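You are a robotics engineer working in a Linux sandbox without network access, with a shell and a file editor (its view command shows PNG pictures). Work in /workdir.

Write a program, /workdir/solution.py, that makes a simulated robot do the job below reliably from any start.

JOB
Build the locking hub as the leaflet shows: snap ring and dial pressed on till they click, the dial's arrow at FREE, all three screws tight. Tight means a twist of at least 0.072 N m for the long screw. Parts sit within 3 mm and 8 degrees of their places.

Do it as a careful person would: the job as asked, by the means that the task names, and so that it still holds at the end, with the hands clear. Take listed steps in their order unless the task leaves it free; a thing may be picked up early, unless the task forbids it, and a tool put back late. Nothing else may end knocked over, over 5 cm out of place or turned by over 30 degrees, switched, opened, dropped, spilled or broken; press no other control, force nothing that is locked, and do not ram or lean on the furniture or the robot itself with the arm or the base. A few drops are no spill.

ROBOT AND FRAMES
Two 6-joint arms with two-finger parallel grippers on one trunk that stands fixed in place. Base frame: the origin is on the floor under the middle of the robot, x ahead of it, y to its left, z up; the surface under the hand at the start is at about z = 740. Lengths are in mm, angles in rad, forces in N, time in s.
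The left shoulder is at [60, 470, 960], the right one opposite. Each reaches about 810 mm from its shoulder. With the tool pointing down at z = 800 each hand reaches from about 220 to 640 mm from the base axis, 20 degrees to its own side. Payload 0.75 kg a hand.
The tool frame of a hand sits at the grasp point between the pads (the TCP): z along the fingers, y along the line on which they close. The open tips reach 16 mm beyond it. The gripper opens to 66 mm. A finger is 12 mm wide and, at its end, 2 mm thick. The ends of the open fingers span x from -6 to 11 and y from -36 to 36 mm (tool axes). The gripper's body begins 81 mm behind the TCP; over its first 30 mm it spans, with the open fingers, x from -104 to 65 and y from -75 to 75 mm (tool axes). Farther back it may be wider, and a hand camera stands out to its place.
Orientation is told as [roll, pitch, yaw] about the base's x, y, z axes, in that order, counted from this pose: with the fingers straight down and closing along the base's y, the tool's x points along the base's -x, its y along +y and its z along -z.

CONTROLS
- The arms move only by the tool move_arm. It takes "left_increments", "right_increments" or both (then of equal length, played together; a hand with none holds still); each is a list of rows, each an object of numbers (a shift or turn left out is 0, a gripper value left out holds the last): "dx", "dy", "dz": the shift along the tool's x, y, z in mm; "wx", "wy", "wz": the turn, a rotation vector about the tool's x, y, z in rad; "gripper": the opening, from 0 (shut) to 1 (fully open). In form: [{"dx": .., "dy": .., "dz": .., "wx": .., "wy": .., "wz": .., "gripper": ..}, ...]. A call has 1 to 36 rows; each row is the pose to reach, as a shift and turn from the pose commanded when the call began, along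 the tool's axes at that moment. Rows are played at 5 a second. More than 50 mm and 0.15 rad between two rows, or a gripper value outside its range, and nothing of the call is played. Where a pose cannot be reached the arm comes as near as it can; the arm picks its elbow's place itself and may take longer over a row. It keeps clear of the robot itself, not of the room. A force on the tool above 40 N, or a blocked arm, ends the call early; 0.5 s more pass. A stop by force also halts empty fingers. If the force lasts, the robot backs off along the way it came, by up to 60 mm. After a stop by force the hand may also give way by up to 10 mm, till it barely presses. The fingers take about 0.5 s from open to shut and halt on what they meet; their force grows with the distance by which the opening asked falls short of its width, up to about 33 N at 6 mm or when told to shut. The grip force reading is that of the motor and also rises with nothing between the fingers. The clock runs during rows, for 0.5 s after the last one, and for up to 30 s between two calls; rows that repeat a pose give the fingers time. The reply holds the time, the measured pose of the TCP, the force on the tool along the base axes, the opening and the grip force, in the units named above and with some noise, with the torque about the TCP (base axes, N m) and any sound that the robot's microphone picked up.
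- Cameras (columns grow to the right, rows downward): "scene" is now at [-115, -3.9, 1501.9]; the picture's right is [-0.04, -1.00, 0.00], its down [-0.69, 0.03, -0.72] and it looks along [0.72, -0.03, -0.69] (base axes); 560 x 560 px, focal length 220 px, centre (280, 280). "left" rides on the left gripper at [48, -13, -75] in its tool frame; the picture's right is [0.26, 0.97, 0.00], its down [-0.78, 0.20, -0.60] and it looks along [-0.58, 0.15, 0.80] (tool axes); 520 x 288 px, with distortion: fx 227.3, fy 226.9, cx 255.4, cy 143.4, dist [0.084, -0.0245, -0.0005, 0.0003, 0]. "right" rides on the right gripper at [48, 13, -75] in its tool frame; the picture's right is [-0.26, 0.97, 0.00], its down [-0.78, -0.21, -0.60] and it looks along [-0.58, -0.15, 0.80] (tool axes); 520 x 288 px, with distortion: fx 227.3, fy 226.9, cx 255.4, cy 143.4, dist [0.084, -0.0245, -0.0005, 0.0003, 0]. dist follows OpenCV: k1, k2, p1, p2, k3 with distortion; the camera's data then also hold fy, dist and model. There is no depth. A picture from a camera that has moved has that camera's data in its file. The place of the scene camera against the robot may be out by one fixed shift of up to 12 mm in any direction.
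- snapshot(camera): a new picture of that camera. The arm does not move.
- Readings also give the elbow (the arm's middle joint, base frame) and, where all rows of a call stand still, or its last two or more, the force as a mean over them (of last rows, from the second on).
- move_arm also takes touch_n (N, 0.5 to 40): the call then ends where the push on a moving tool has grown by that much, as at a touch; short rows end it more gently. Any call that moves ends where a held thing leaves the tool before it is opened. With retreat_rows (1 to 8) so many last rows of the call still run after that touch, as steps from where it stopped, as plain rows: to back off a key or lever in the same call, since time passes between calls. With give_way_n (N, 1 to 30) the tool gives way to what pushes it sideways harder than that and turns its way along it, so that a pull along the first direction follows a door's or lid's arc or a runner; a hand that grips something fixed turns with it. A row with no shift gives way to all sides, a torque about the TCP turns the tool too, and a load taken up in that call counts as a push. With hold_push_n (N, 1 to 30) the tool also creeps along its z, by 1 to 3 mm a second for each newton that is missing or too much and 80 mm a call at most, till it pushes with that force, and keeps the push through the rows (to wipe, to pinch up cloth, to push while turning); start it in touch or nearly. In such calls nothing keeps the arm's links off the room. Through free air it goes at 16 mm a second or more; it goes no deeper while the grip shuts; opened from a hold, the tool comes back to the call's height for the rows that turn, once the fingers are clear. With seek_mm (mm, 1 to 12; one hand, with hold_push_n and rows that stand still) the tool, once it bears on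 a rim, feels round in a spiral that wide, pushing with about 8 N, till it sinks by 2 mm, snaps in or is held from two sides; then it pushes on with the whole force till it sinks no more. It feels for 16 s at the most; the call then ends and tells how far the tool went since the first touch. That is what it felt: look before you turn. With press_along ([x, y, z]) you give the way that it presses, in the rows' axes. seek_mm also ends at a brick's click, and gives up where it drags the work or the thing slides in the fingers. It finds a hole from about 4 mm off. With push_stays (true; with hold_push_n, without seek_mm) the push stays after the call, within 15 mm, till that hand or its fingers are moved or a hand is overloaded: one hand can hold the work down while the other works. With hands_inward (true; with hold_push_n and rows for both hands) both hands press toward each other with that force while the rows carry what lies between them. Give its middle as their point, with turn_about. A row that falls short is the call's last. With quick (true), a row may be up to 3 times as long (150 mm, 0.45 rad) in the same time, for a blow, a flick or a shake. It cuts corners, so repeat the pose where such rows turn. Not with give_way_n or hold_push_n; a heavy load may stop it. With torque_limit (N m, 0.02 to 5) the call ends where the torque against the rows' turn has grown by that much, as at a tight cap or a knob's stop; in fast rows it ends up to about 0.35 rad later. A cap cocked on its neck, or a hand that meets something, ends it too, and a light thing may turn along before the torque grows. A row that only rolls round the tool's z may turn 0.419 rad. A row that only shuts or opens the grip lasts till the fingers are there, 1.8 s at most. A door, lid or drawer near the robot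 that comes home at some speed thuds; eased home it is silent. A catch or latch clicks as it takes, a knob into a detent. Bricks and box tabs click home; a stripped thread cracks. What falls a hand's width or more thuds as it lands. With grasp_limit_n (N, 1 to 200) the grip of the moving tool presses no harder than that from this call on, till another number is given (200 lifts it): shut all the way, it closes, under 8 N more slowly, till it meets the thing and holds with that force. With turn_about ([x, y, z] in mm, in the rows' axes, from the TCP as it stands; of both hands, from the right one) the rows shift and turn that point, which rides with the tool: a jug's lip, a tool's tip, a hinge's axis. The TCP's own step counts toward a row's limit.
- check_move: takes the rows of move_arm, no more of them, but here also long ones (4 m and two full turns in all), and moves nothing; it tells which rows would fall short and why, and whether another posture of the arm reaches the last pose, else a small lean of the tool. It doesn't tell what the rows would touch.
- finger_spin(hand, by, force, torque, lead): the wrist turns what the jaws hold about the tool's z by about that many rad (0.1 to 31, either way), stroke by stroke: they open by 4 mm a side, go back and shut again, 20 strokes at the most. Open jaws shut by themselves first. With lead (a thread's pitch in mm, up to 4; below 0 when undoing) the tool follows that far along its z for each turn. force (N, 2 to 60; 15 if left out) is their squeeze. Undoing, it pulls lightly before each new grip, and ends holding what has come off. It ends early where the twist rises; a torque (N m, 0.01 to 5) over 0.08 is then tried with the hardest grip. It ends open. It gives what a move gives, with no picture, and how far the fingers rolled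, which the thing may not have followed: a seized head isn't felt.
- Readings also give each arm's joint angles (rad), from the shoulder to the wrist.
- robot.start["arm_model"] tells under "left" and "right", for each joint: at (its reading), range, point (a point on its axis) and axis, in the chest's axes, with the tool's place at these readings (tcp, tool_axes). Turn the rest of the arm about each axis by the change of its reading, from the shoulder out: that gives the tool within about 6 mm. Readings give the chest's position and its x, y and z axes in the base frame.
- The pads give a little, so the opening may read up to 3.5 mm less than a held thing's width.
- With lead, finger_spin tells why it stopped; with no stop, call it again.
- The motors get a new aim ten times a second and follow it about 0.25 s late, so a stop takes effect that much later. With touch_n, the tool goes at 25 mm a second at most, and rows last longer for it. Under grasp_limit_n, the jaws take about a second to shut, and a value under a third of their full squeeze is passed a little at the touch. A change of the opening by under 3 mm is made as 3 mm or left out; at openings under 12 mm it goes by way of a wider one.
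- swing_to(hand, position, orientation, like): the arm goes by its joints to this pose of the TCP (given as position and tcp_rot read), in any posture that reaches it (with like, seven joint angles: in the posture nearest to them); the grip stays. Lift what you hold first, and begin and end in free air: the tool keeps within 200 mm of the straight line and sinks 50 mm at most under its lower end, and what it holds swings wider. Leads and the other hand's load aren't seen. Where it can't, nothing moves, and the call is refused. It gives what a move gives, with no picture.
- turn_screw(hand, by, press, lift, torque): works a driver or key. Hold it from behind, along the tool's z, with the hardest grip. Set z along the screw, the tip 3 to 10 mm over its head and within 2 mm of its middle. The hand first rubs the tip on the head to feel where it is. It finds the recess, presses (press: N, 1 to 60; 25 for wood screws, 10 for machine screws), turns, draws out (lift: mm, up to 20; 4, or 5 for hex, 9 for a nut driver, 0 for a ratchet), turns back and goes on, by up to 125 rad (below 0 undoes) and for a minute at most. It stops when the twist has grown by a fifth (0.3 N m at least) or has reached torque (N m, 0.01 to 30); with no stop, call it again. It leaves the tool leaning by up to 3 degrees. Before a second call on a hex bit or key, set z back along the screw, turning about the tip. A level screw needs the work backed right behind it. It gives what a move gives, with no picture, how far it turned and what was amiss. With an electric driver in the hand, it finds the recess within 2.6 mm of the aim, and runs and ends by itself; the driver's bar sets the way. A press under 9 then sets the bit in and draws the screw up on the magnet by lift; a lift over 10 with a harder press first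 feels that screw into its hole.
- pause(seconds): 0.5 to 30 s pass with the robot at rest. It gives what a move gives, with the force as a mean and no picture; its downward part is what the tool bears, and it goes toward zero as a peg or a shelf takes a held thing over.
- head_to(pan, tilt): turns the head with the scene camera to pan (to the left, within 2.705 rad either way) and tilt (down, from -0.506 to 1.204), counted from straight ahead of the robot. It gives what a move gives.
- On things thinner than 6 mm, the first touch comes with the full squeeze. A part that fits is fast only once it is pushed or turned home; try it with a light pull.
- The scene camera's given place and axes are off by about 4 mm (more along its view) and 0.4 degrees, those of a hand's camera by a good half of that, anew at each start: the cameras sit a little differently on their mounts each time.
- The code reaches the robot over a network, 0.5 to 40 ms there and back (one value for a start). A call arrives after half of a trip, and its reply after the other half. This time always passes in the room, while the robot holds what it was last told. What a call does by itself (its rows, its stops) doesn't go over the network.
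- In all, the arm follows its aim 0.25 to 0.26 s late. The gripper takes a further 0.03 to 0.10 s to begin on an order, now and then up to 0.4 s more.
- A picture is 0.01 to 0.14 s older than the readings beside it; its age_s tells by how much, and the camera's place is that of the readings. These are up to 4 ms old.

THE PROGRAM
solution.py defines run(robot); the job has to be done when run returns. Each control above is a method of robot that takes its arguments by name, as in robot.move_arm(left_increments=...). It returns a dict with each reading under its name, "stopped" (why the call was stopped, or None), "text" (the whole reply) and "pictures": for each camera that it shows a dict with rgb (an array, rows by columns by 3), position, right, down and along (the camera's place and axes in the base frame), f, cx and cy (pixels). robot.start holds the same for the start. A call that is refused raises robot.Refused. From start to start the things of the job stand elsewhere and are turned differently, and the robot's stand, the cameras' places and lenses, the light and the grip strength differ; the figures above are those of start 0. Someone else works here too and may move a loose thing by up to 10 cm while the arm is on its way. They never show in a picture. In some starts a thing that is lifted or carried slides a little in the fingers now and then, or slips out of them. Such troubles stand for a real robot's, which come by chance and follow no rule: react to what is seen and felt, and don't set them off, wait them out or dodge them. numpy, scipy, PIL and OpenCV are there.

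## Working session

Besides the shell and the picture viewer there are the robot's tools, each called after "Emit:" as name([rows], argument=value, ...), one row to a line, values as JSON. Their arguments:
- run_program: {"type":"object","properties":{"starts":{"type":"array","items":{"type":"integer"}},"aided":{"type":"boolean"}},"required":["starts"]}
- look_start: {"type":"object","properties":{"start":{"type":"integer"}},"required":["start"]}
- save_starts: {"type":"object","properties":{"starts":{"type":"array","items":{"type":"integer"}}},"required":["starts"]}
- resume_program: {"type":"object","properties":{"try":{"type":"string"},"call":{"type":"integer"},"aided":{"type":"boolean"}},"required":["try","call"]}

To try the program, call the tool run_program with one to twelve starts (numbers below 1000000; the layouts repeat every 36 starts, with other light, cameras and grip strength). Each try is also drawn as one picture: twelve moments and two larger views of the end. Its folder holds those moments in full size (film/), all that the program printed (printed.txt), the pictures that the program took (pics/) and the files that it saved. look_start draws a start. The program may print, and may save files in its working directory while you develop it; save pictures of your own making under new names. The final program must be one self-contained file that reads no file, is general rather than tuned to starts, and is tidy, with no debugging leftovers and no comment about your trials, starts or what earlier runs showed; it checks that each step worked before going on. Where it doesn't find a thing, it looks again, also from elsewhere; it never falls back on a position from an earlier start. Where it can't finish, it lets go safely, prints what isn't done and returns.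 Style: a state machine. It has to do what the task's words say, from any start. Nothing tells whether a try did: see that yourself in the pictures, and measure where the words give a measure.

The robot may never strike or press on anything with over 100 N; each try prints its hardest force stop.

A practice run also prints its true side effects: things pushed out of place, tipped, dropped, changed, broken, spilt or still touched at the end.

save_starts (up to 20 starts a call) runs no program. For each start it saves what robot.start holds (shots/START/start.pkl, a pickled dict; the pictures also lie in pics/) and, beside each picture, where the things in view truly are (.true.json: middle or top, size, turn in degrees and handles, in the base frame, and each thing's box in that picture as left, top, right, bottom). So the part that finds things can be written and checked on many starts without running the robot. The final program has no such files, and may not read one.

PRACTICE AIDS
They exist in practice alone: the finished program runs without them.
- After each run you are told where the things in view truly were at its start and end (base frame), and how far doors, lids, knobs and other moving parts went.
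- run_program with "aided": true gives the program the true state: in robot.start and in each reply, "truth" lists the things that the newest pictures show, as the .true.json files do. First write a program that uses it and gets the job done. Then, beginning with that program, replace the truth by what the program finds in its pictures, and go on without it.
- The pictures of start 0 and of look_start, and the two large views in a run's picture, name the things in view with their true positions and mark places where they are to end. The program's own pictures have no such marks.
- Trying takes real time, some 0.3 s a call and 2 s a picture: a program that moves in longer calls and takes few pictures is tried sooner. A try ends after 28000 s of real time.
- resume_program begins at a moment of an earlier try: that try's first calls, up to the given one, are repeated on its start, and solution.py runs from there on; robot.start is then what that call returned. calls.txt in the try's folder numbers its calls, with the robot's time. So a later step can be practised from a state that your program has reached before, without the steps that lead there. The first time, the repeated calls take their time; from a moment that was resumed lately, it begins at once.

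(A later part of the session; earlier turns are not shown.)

```bash
cd /workdir; wc -l src/*.py
```

```text
   123 src/a_math.py
   109 src/b_kin.py
   221 src/c_arm.py
    84 src/d_camera.py
   284 src/d_fit.py
   151 src/e_shapes.py
   172 src/f_plan.py
   388 src/h_work.py
   285 src/i_survey.py
   620 src/k_job.py
  2437 total
```

```bash
cd /workdir; cat src/k_job.py
```

```text
# ---------------------------------------------------------------- the job

IN_HAND = np.array([2.5, 0.5, 2.5, 0.02, 0.1, 0.04])
AT_HUB = np.array([1.5, 1.5, 1.2, 0.006, 0.006, 0.006])
STILL = np.array([0.4, 0.4, 0.4, 0.002, 0.002, 0.002])
IN_PLACE = np.array([0.8, 0.8, 0.6, 0.008, 0.008, 0.02])
SLIDES = [(0, 0, 0), (0, 0, 0.12), (0, 0, -0.12), (0, 0, 0.24), (0, 0, -0.24), (-1.5, 3, 0), (1.5, -3, 0)]
WIDE_SLIDES = list(product((-4, 0, 4), (-5, 0, 5), (-0.5, -0.33, -0.16, 0, 0.16, 0.33, 0.5)))
NUDGES = np.array([(-0.5, 0, 0), (-1.5, 0.6, 0), (-1.5, -0.6, 0), (0.3, 0, 0), (-2.3, 0, 0), (-0.7, 1.2, 0), (-0.7, -1.2, 0)])
BODY_TOP = 34.0
TWISTS = (0.14, 0.08)
PATIENCE = 14


class Job(Survey):
    """The state machine. Each state is a method that returns the next one.

    part: what is being worked on. move: how it is taken next. attempt: the move that last brought it to the hub.
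    """

    def __init__(self, robot):
        super().__init__(robot)
        self.part, self.move, self.attempt = None, None, None
        self.post, self.driver_rest = np.zeros(3), None

    def slack_screws(self):
        return [part for part in self.parts if part.shape is SCREW and not part.tight]

    def progress(self):
        self.setbacks, self.attempt = 0, None
        mark_point(self, 'c%d%s' % (len(self.fitted), 't' * (3 - len(self.slack_screws()))))

    # -- measuring

    def in_hand(self, arm, pictures, things=(), doubts=(), hiding=()):
        """Fits the held part, with whatever else is given; the first picture is from the holding hand."""
        part, grip, fits = arm.held.part, arm.tool @ pose(PINCH), []
        if not arm.holds():
            raise Trouble("the %s has left the fingers" % part.name)
        part.pose = arm.tool @ arm.held.pose
        doubts = {**dict(doubts), part: doubt(IN_HAND, part, grip) + doubt([0, 0, 0, 0, 0, 0.05])}
        for slides in (SLIDES, WIDE_SLIDES):
            starts = [grip @ twist([x, 0, z, 0, turn, 0]) @ inv(grip) @ part.pose for x, z, turn in slides]
            fits += [Fit([*things, part], pictures, doubts, starts={part: start}, riding={part: pictures[0]}, hiding=hiding)
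                     for start in starts]
            fit = max(fits, key=lambda fit: fit.score(part) + fit.score())
            if fit.score(part) > 0.5:
                break
        held = keep_turn(part, arm.mount @ fit.between(pictures[0], part), arm.held.pose)
        say('  hand pics', [p.index for p in pictures], 'part', np.array([fit.score(part, p) for p in pictures]), 'hub', np.array([[fit.score(t, p) for p in pictures] for t in things]).ravel(), 'w', arm.width, 'slid', np.round(untwist(inv(arm.held.pose) @ held) * DEG, 1))
        note(fit)
        arm.held.pose, part.pose = held if fit.score(part) > UNSEEN else arm.held.pose, None
        return fit

    def take_bearings(self, arm):
        """Sets an arm's belief of its place by a look at the hub; tells whether the hub was seen."""
        other = arm.partner
        held = [Thing(other.held.part.shape, other.tool @ other.held.pose)] if other.held else []
        camera = self.locate(arm, arm.look(other), arm.q, 14, [6, 6, 6, 0.03, 0.03, 0.03], held)
        if camera is not None:
            self.calibrate()
            arm.set_trim(camera @ inv(arm.tool @ arm.mount))
        return camera is not None

    def watch(self, arm, target, unlike=None):
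        """Takes the other hand to where it can watch this one at work on a point."""
        eye = arm.partner
        for _ in range(3):
            self.travel(eye, self.posts(arm, target, unlike), OPENING)
            if self.take_bearings(eye):
                self.post = eye.tool[:3, 3]
                return
            unlike = apply(eye.tool, eye.mount[:3, 3])
        raise Trouble("the hub is not seen from the side")

    def watched(self, arm):
        return norm(arm.partner.tool[:3, 3] - self.post) < 15.0

    def stereo(self, arm, earlier=()):
        """Pictures of the hub from both hands, what it is known by, the doubts about all these, and the rest of it."""
        pictures, (marks, rest) = [arm.look(), *earlier, arm.partner.look(arm)], self.landmarks()
        doubts = {mark: doubt(IN_PLACE) for mark in marks if mark.shape in (CAM, COVER)}
        doubts.update({picture: doubt(STILL if k else AT_HUB, picture, self.base.pose) for k, picture in enumerate(pictures)})
        return pictures, marks, doubts, rest

    def adopt(self, arm, fit, pictures, marks):
        """Takes over what a fit tells of the cameras' places and of the parts on the hub."""
        for hand, picture in ((arm, pictures[0]), (arm.partner, pictures[-1])):
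            hand.set_trim(fit.poses[picture] @ inv(picture.pose) @ hand.trim)
        for mark in marks:
            if fit.score(mark) > SEEN:
                mark.pose = fit.poses[mark]

    def sight(self, arm, earlier=()):
        """Measures the held part against the hub; tells how well it shows in all, and from the side."""
        pictures, marks, doubts, rest = self.stereo(arm, earlier)
        fit = self.in_hand(arm, pictures, marks, doubts, rest)
        self.adopt(arm, fit, pictures, marks)
        say('    off', np.round(self.offset(arm.tool @ arm.held.pose, 0) * DEG, 1), 'cams', *[np.round(untwist(inv(self.base.pose) @ fit.poses[p] @ inv(p.pose) @ self.base.pose) * DEG, 1) for p in pictures], truth_of(self, self.part, arm.tool @ arm.held.pose))
        return fit.score(self.part), fit.score(self.part, pictures[-1])

    def first_sight(self, arm):
        """Measures the held part over its mate: from a second side too, if the first one does not tell enough."""
        target = self.goal(self.part, self.part.entry)[:3, 3]
        self.watch(arm, target)
        if self.part is self.driver or min(self.sight(arm)) < FAINT:
            earlier = arm.partner.look(arm)
            self.watch(arm, target, earlier.pose[:3, 3])
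            if self.sight(arm, [earlier])[0] < UNSEEN:
                raise Trouble("the %s is not seen in the fingers" % self.part.name)

    def offset(self, T, height):
        """How far a pose of the part is from the one over its mate at this height."""
        return untwist(inv(self.goal(self.part, height, self.move.turn) @ self.part.nose) @ T @ self.part.nose)

    # -- handling

    def holding_at(self, T):
        """The tool's pose that gives the held part this pose, or comes as near to that as the reach allows."""
        arm, held = self.move.arm, self.move.arm.held
        pivot = rot_log((held.pose @ self.move.grip)[:3, :3])
        noses = [pose(held.nose(), rot_exp(-share * pivot) @ held.pose[:3, :3]) for share in np.linspace(0, 1, 9)]
        poses = [arm.leant(T @ held.part.nose @ inv(nose), held.nose()) for nose in noses]
        return next((S for S in poses if arm.slack(S) > -20), poses[0])

    def aim(self, height):
        """The tool's pose with the held part over its mate, at a height over the flange."""
        return self.holding_at(self.goal(self.part, height, self.move.turn))

    def lower(self, aside=(0, 0, 0)):
        """Lowers the held part on its mate as far as the fingers can follow it; tells its height over the flange."""
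        arm, part = self.move.arm, self.part
        release = part.free + max(part.low - tips_height(inv(arm.held.pose)), 0)
        T = shifted(self.aim(part.entry), np.array(aside) - UP * part.entry)
        return arm.sink(T, arm.held.nose(), release, part.push)

    def enter(self):
        """Sets the held part on its mate till the pictures show it lined up and in; tells its height over the flange."""
        arm, part = self.move.arm, self.part
        depth, short = min(4.5, part.entry - part.free), 4.0 if part.rod else 3.0
        self.first_sight(arm)
        for k, nudge in enumerate(min(depth / 2, 1) * NUDGES):
            T, point = shifted(self.aim(part.entry), rot_z(arm.azimuth(arm.tool[:3, 3])) @ nudge), arm.held.nose()
            way = arm.approach(T, point, 0.55, short)
            arm.follow([way(height) for height in np.linspace(short, -depth - 0.5, 5)[1:]], free=False)
            say('    stroke', arm.miss(T, point) @ rot_z(arm.azimuth(arm.tool[:3, 3])))
            arm.sink(T, point, 1.5 - depth, 3.0)
            seen, _ = self.sight(arm)
            off = self.offset(arm.tool @ arm.held.pose, 0)
            play = 3.5 if part.rod and off[2] < part.entry - 2.5 else part.play + 0.12 * k
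            if seen > UNSEEN and norm(off[:2]) < play and norm(off[3:5]) < part.sway:
                height = self.lower() if part.shape is PIN else off[2]
                if height < part.entry - depth + 2.7 or part is self.driver:
                    return height
        raise Trouble("the %s does not go in" % part.name)

    def let_go(self, arm):
        """Opens the fingers round the held part, and takes the hand off it."""
        part = arm.held.part
        arm.relax()
        part.pose, arm.held = arm.tool @ arm.held.pose, None
        arm.grip(min(arm.width + 6, OPENING), 3)
        arm.rise(part.hull(part.pose)[:, 2].max() - tips_height(arm.tool) + 14)

    def leave(self):
        """Lets the part go at the place on the table that it was brought to."""
        place = self.move.place
        self.let_go(self.move.arm)
        self.part.pose = pose([*self.part.pose[:2, 3], place[2, 3]], place[:3, :3])
        self.setbacks += 0.5

    # -- states: getting ready

    def prepare(self):
        """Measures the cameras and the arms, and finds everything."""
        for arm in self.arms:
            if not arm.learn_camera():
                self.overlook(arm, 260, 330)
                arm.learn_camera()
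        first = self.find_base()
        for arm in (first, first.partner):
            self.gauge(arm, FAR_VIEWS, 25.0)
        self.survey()
        for arm in self.arms:
            self.gauge(arm, NEAR_VIEWS)
        mark_point(self, 'c0')
        return self.choose

    def search(self):
        """Looks for what is missing: on the table, and then on the hub if it has been there."""
        self.survey()
        if self.part.pose is not None:
            return self.plan
        self.setbacks += 2
        return self.inspect if self.attempt else self.choose

    def choose(self):
        """Takes up the next step of the leaflet."""
        self.part = next((part for part in self.parts if part not in self.fitted), None)
        if self.part is None or self.setbacks > PATIENCE:
            return self.finish
        if self.part.shape is DIAL and self.slack_screws():
            self.part = next((screw for screw in self.slack_screws() if screw.owed > 0), self.driver)
            if self.part is not self.driver:
                return self.run_down
        if self.part.pose is None:
            return self.search
        on_hub = self.attempt and norm((self.part.pose - self.goal(self.part, 0))[:2, 3]) < 12 and not lying(self.part.pose)
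        return self.inspect if on_hub else self.plan

    # -- states: taking a part

    def plan(self):
        """Chooses the hand and the grip."""
        part = self.part
        part.pose = self.grounded(part)
        part.low = part.lowest if self.in_store(part, part.pose) else max(part.lowest, 0.8)
        if part.shape is SCREW:
            part.mate = COVER
        if part is self.driver:
            self.move = self.driver_grip(self.slack_screws())
        elif lying(part.pose):
            ends = [part.pose, part.pose @ pose([0, 0, part.height], rot_x(np.pi))][:1 + (part.shape is PIN)]
            self.move, part.pose = max(((self.raising(part, T), T) for T in ends), key=lambda pair: pair[0].worth)
        else:
            self.move = self.route(part)
        if self.move.worth < -1:
            return self.shove
        say('PLAN', part.name, self.move.arm.side, 'worth %.2f' % self.move.worth, 'at', np.round(part.pose[:3, 3]), 'tilt %.2f' % tilt_of(part.pose), 'lean %.2f' % np.arccos(-self.move.grip[2, 2]), 'heading', round(np.degrees(heading_of(part.pose @ self.move.grip))), 'turn', round(np.degrees(self.move.turn)), None if self.move.place is None else self.move.place[:2, 3], self.move.dragged, 't', round(REC.t))
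        return self.close_in

    def shove(self):
        """Pushes a part that no hand can take to where one can."""
        part = self.part
        loose = part.pose[2, 3] < FLANGE - 5 and part is not self.driver and not self.in_store(part, part.pose)
        move = self.shoving(part) if loose and not part.leads else NO_MOVE
        if not move.arm:
            self.doubt_place(part)
            raise Trouble("no hand can take the " + part.name)
        say('SHOVE', part.name, move.arm.side, 'worth %.2f' % move.worth, part.pose[:3, 3], move.place[:3, 3], 'lean %.2f' % np.arccos(-move.grip[2, 2]))
        arm, T, way = move.arm, part.pose @ move.grip, unit((move.place - part.pose)[:3, 3])
        self.use(arm)
        arm.set_trim(np.eye(4))
        self.travel(arm, shifted(T, UP * 20), 0.0)
        arm.line(T, 5.0)
        arm.line(shifted(move.place @ move.grip, SHOVE_GAP * way), 5.0, free=False)
        arm.line(shifted(arm.tool, -SHOVE_GAP * way), 4.0)
        arm.rise(30)
        part.pose = move.place
        self.setbacks += 1
        return self.choose

    def way_up(self):
        """The direction from which the fingers come to the part."""
        return self.part.pose[:3, 2] if self.part.leans(self.part.pose) else UP

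    def close_in(self):
        """Measures the part from beside it and from just over it."""
        part, arm, grip = self.part, self.move.arm, self.move.grip
        self.use(arm)
        arm.set_trim(np.eye(4))
        self.travel(arm, self.vantage(arm, part, (part.pose @ grip)[:3, :3]), OPENING)
        first, clutter, before = arm.look(), [Clutter(self.blocks(part))], part.pose
        sigmas = LEANING if part.leans(before) else RESTING
        score, found = spot(part.shape, [first], [before], 18, sigmas, part.period, hiding=clutter)
        say('  first pic', first.index, 'score %.2f' % score, np.round(untwist(inv(part.pose) @ keep_turn(part, found, part.pose)) * DEG, 1), truth_of(self, part, found))
        note_pose(first, part.shape, found)
        if score < FAINT:
            self.doubt_place(part, gone=True)
            raise Trouble("the %s is not where it was" % part.name)
        part.pose = keep_turn(part, found, before)
        change = untwist(inv(before) @ part.pose)
        if norm(change[3:]) > 0.2 or norm(change[:2]) > 10:
            self.setbacks += 1
            return self.plan if self.setbacks <= PATIENCE else self.finish
        T, up = part.pose @ grip, self.way_up()
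        self.travel(arm, shifted(T, up * ((part.hull(part.pose) @ up).max() - (apply(T, PAD) @ up).min() + 16)))
        second, ray = arm.look(), unit(part.pose[:3, 3] - first.pose[:3, 3])
        doubts = {part: doubt(sigmas * [0.7, 0.7, 1, 1, 1, 0.6], part, pose(part.pose[:3, 3])),
                  first: doubt(STILL, first, part.pose)}
        fit = max((Fit([part], [first, second], doubts, (6, 4, 2), {part: shifted(part.pose, ray * depth)}, hiding=clutter)
< truncated lines 284-324 >
...ten if part is self.driver else self.insert if self.move.place is None else self.set_down

    def drag(self):
        """Draws the part over the table to where it can be lifted."""
        arm = self.move.arm
        T = self.move.place @ inv(arm.held.pose)
        if arm.line(shifted(T, UP * (arm.tool[2, 3] - 1.0 - T[2, 3])), 8.0, free=False):
            self.move.place = pose(self.move.place[:3, 3], rot_z(yaw_of(arm.tool @ arm.held.pose)))
        self.leave()
        return self.choose

    def set_down(self):
        """Puts the part on the table, to be taken anew."""
        arm, place = self.move.arm, self.move.place
        self.use(arm)
        arm.set_trim(np.eye(4))
        self.travel(arm, self.holding_at(shifted(place, UP * 18)))
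        self.in_hand(arm, [arm.look()])
        arm.sink(self.holding_at(place), arm.held.pose[:3, 3], -8.0, 3.0)
        self.leave()
        return self.choose

    # -- states: fitting a part

    def insert(self):
        """Enters the held part and lowers it."""
        arm, part = self.move.arm, self.part
        mark_point(self, 'h%d' % len(self.fitted))
        part.pressed, part.coaxed, arm.heard, self.attempt = False, 0, False, self.move
        self.move.axes = (self.goal(part, 0, self.move.turn) @ self.move.grip)[:3, :3]
        self.travel(arm, self.aim(part.entry + 13))
        self.enter()
        if part.shape is SCREW:
            return self.feed
        if part.free < part.entry and part.shape is not PIN:
            self.lower()
        mark_point(self, 'i%d' % len(self.fitted))
        self.let_go(arm)
        return self.inspect

    def feed(self):
        """Takes a screw on through the body, drawing the cover's hole over the body's on the way."""
        arm, screw = self.move.arm, self.part
        arm.sink(self.aim(0), arm.held.pose[:3, 3], BODY_TOP + 10, 3.0)
        screw.mate = BASE
        for k in range(8):
            aside = polar(0.45 * k ** 0.5, 2.4 * k)
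            arm.line(shifted(self.aim(BODY_TOP + 8), aside), 1.5, free=False)
            self.sight(arm)
            arm.line(shifted(self.aim(BODY_TOP + 3), aside), 1.5, free=False)
            if self.lower(aside) < BODY_TOP - 5:
                self.let_go(arm)
                return self.inspect
        raise Trouble("the screw does not find the body's hole")

    def inspect(self):
        """Measures how the part sits on the hub."""
        self.move = self.attempt
        arm, part = self.move.arm, self.part
        home = self.goal(part, part.seat, self.move.turn)
        top = apply(home, [0, 0, part.height])
        if not self.watched(arm):
            self.use(arm)
        self.travel(arm, watch_pose(arm, self.move.axes, top, 140 + part.radius, self.blocks()), OPENING)
        if not self.watched(arm):
            self.watch(arm, top)
        pictures, marks, doubts, rest = self.stereo(arm)
        part.pose = home
        doubts[part] = doubt([2, 2, 12, 0.1, 0.1, 0.1])
        level = [shifted(home, UP * z) for z in np.arange(0, min(part.entry - part.seat, 40) + 3, 3.0)]
        hanging = [level[max(len(level) - k, 0)] @ pose(R=R) for R in TILTS[:8] for k in (2, 4) if not part.rod]
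        fit = max((Fit([*marks, part], pictures, doubts, starts={part: start}, hiding=rest) for start in level + hanging),
                  key=lambda fit: fit.score(part) + fit.score())
        note(fit)
        self.adopt(arm, fit, pictures, marks)
        say('  inspect pics', [p.index for p in pictures], 'part', np.array([fit.score(part, p) for p in pictures]), 'hub', np.array([[fit.score(t, p) for p in pictures] for t in marks]).ravel(), 'off', np.round(untwist(inv(home) @ keep_turn(part, fit.poses[part], home)) * DEG, 1), truth_of(self, part, home))
        part.pose = keep_turn(part, fit.poses[part], home) if fit.score(part) > UNSEEN else None
        mark_point(self, 'n%d' % len(self.fitted))
        if part.pose is None:
            raise Trouble("the %s is not seen on the hub" % part.name)
        return self.judge

    def judge(self):
        """Decides what the part on the hub still needs."""
        part = self.part
        off = self.offset(part.pose, part.seat)
        lined_up = norm(off[:2]) < part.play + 1.5 and norm(off[3:5]) < 0.15 and abs(off[5]) < 0.1
        seated = lined_up and off[2] < (9.0 if part.shape is SCREW else 4.5 if self.move.arm.heard else 2.5)
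        if seated and (part.pressed or not part.force):
            if part.shape not in (CAM, COVER, DIAL):
                part.pose = self.goal(part, part.seat, self.move.turn)
            self.fitted.append(part)
            self.progress()
            return self.choose
        self.setbacks += 0.5
        say('  JUDGE not seated', np.round(off * DEG, 1))
        if self.setbacks > PATIENCE:
            return self.finish
        if lined_up and part.force and part.pose[2, 3] < FLANGE + part.entry - 3 * (part.shape is SNAP_RING):
            return self.press
        return self.coax if part.sway > 0.2 and norm(off[:2]) < 7 and part.coaxed < 3 else self.plan

    def coax(self):
        """Draws a ring or the cover, which hangs on its mate, toward its high side with the shut fingertips."""
        arm, part, R = self.move.arm, self.part, self.move.axes
        centre, tip = apply(part.pose, [0, 0, part.height]), fingertip(R)
        way = unit(((self.goal(part, 0) - part.pose @ part.nose)[:3, 3] - 20 * part.pose[:3, 2]) * [1, 1, 0])
        T = pose([*centre[:2], max(centre[2], FLANGE + 33)] - R @ tip, R)
        self.travel(arm, shifted(T, UP * 16), 0.0)
        arm.approach(T, tip, 0.8)
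        for place in (T, shifted(T, way * (part.shape.tubes[0, 3] + 3.0))):
            arm.line(shifted(place, UP * arm.miss(place, tip)[2]), 2.0, free=False)
            arm.sink(place, tip, -12.0, 3.0)
            arm.relax()
        arm.rise(22)
        part.coaxed += 1
        return self.inspect

    def press(self):
        """Presses the part home with the fingertips."""
        arm, part, R = self.move.arm, self.part, self.move.axes
        tip = fingertip(R)
        T = pose(apply(part.pose, [0, 0, part.height]) - R @ tip, R)
        self.travel(arm, shifted(T, UP * 16), 20.0 if part.shape is SNAP_RING else 0.0)
        way = arm.approach(T, tip, 0.6)
        arm.follow([way(height) for height in (1.5, 0, -1.5)], free=False)
        for force in np.linspace(8, part.force, 6):
            stopped = arm.press(shifted(T, UP * (arm.miss(T, tip)[2] - 1.0)), tip, -UP * force, rows=2)
            say('    poke %.0f' % force, arm.miss(T, tip) @ rot_z(arm.azimuth(T[:3, 3])), 'F', np.round(arm.force @ rot_z(arm.azimuth(T[:3, 3]))), extra(arm.reply)[:80])
            if arm.heard or stopped:
                break
        part.pressed = arm.heard or part.shape is PIN or self.setbacks > 3
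        self.setbacks += 0.5
        arm.relax()
        arm.rise(20)
        return self.inspect

    # -- states: the screws

    def run_down(self):
        """Runs a screw down with the fingers, stroke by stroke."""
        screw = self.part
        arm, poses = self.finger_stroke(screw)
        if len(poses) < 6:
            raise Trouble("no hand can turn the screw")
        head, poses = apply(inv(poses[0]) @ screw.pose, [0, 0, 62]), poses[::2]
        self.use(arm)
        self.travel(arm, shifted(poses[len(poses) // 2], UP * 30), OPENING)
        self.take_bearings(arm)
        arm.follow([arm.joints(shifted(T, UP * 22)) for T in poses[len(poses) // 2::-1]], FINGER_GAP)
        stroke = [arm.joints(T) for T in poses]
        way = arm.approach(poses[0], head, 1.0, 11.0, 20.0)
        arm.follow([way(height) for height in (8, 5, 2, 0)], grasp_limit_n=200)
        misses = 0
        while screw.owed > 0 and misses < 4:
            start = heading_of(arm.tool)
            m0 = arm.miss(poses[0], head)
            stopped = arm.follow([stroke[0], *stroke], 0.0, free=False)
            if 6.2 < arm.width < 10.2 and not stopped:
                screw.owed -= max(wrap(start - heading_of(arm.tool)), 0.2)
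            else:
                misses += 1
            say('    turn owed %.1f' % screw.owed, 'm0', np.round(m0, 1), 'm1', np.round(arm.miss(poses[-1], head), 1), 'w', arm.width, 'F', np.round(arm.force))
            arm.follow([stroke[-1]] * 2 + (stroke[::-1] if screw.owed > 0 else []), FINGER_GAP, free=False)
        arm.rise(25)
        arm.look(); say('   ', truth_of(self, screw, screw.pose))
        mark_point(self, 'r%d' % self.parts.index(screw))
        if screw.owed > 0:
            raise Trouble("the fingers do not get hold of the screw")
        return self.choose

    def tighten(self):
        """Sets the driver on each screw that its grip suits, and sweeps it round till the twist is reached."""
        arm, driver = self.move.arm, self.driver
        self.setbacks += 1
        mark_point(self, 'd%d' % self.setbacks)
        for screw in self.slack_screws():
            driver.home, points = screw.home, hand_points(arm.width)
            place, grip = self.goal(driver, driver.entry + 3), inv(arm.held.pose)
            poses = longest_arc(arm, swing(arm, place, grip), points, self.surroundings())[:36]
            turns = [yaw_of(inv(place) @ T @ arm.held.pose) for T in poses]
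            if not turns or not (screw.tried_by(yaw_of(place) + turns[0], SWING_STEP * len(turns)) & screw.untried).any():
                continue
            self.move.turn = turns[0]
            say('TIGHTEN', self.parts.index(screw), 'arc', round(np.degrees(SWING_STEP * len(turns))), 'from', round(np.degrees(yaw_of(place) + turns[0])), screw.untried.astype(int), truth_of(self, screw, screw.pose))
            self.travel(arm, self.aim(driver.entry + 13))
            if self.enter() > driver.entry + 2.5:
                screw.untried[:] = False
            else:
                screw.tight = self.twist(turns)
                screw.untried &= ~screw.tried_by(yaw_of(place) + turns[0], SWING_STEP * len(turns))
            arm.relax()
            arm.rise(18)
            self.use(arm)
            self.in_hand(arm, [arm.look()]); say('   tight', screw.tight, truth_of(self, screw, screw.pose))
            if screw.tight:
                self.progress()
            elif not screw.untried.any():
                screw.owed, screw.untried[:] = 6 * np.pi, True
        return self.stow

    def twist(self, turns):
        """Sweeps the driver through these turns; tells whether the twist rose to its limit and stayed."""
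        arm, driver = self.move.arm, self.driver
        self.park(arm.partner)
        tip, stops = arm.held.pose[:3, 3], []
        height = arm.miss(self.aim(0), tip)[2] - 1.0
        while len(turns) > 1 and len(stops) < 8:
            poses = [self.goal(driver, height, turn) @ inv(arm.held.pose) for turn in turns]
            arm.press(poses[0], tip, -UP * 8.0, rows=2)
            stopped = arm.sweep(poses[1:], tip, -UP * 8.0, torque_limit=TWISTS[len(stops) % 2])
            stops.append(yaw_of(inv(self.goal(driver, 0)) @ arm.tool @ arm.held.pose))
            say('    swept from %.0f to %.0f' % (np.degrees(turns[0]), np.degrees(stops[-1])), 'tip', np.round(apply(inv(self.goal(driver, 0)) @ arm.tool, tip), 1), 'tq', arm.reply[arm.side + '_ft_torque'], 'F', np.round(arm.force), 'w', arm.width)
            if "torque" not in (stopped or ""):
                break
            if len(stops) > 1 and abs(wrap(stops[-1] - stops[-2])) < 0.35:
                return True
            turns = [stops[-1], *[turn for turn in turns if wrap(turn - stops[-1]) < -0.03]]
        return False

    def stow(self):
        """Puts the driver back in its holder."""
        arm, (q, held) = self.move.arm, self.driver_rest
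        self.use(arm)
        arm.set_trim(np.eye(4))
        rest = arm.true_pose(q) @ held
        self.travel(arm, self.holding_at(shifted(rest, UP * 54)))
        for k in range(12):
            self.in_hand(arm, [arm.look()])
            T, tip = self.holding_at(shifted(rest, polar(1.4 * k ** 0.5, 2.4 * k))), arm.held.pose[:3, 3]
            arm.approach(shifted(T, UP * 39), tip, 0.8)
            if arm.sink(T, tip, 2.0, 3.0) < 12.0:
                self.let_go(arm)
                arm.look(); say('   stowed', truth_of(self, self.driver, self.driver.pose))
                return self.choose
        raise Trouble("the driver does not go into its holder")

    # -- states: setbacks, and the end

    def recover(self):
        """Frees the hands after a setback. A part that is still held is tried again or put down."""
        for arm in self.arms:
            arm.grip(None)
            if not arm.holds():
                if arm.held:
                    place = self.goal(self.part, self.part.entry)
                    over_hub = self.attempt is self.move and norm((arm.tool @ arm.held.pose - place)[:2, 3]) < 20
                    self.part.pose, self.part.dropped, arm.held = place if over_hub else None, True, None
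                arm.grip(min(arm.width + 8, OPENING))
            if arm.tool[2, 3] < 900:
                arm.line(arm.raised(arm.tool, arm.tool[2, 3] + 35), 6.0)
        holding = any(arm.held for arm in self.arms)
        if self.setbacks > PATIENCE + 3 * holding:
            return self.finish
        if not self.floors:
            return self.prepare
        if not holding:
            if self.setbacks % 4 >= 3:
                self.survey()
            return self.choose
        if self.part is self.driver:
            return self.stow
        if self.part.shape is SCREW:
            self.part.mate = COVER
            return self.insert
        way_down = self.way_down(self.move.arm, inv(self.move.arm.held.pose) if self.part.rod else self.move.grip)
        if self.move.place is None and (way_down.worth < 0 or self.part.rod and self.setbacks < 3):
            return self.insert
        self.move = way_down if way_down.worth >= 0 else self.move
        return self.set_down

    def finish(self):
        """Lets go of what is still held, on whatever is under it, and takes the hands away."""
        for arm in self.arms:
            if arm.held:
                arm.sink(arm.tool, PINCH, TABLE - arm.tool[2, 3], 3.0)
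                self.let_go(arm)
            self.park(arm)
        return None

    def report(self):
        undone = ["the %s is not fitted" % part.name for part in self.parts if part not in self.fitted]
        undone += ["a screw is not tight" for screw in self.slack_screws() if screw in self.fitted]
        print("Not done: %s." % "; ".join(undone) if undone else "The hub is built.")


def run(robot):
    job = Job(robot)
    state = job.prepare
    while state:
        try:
            state = state()
        except (Trouble, robot.Refused, np.linalg.LinAlgError) as trouble:
            print("Setback: %s." % trouble)
            job.setbacks += 1
            state = job.recover if job.setbacks < PATIENCE + 8 else None
    job.report()
```

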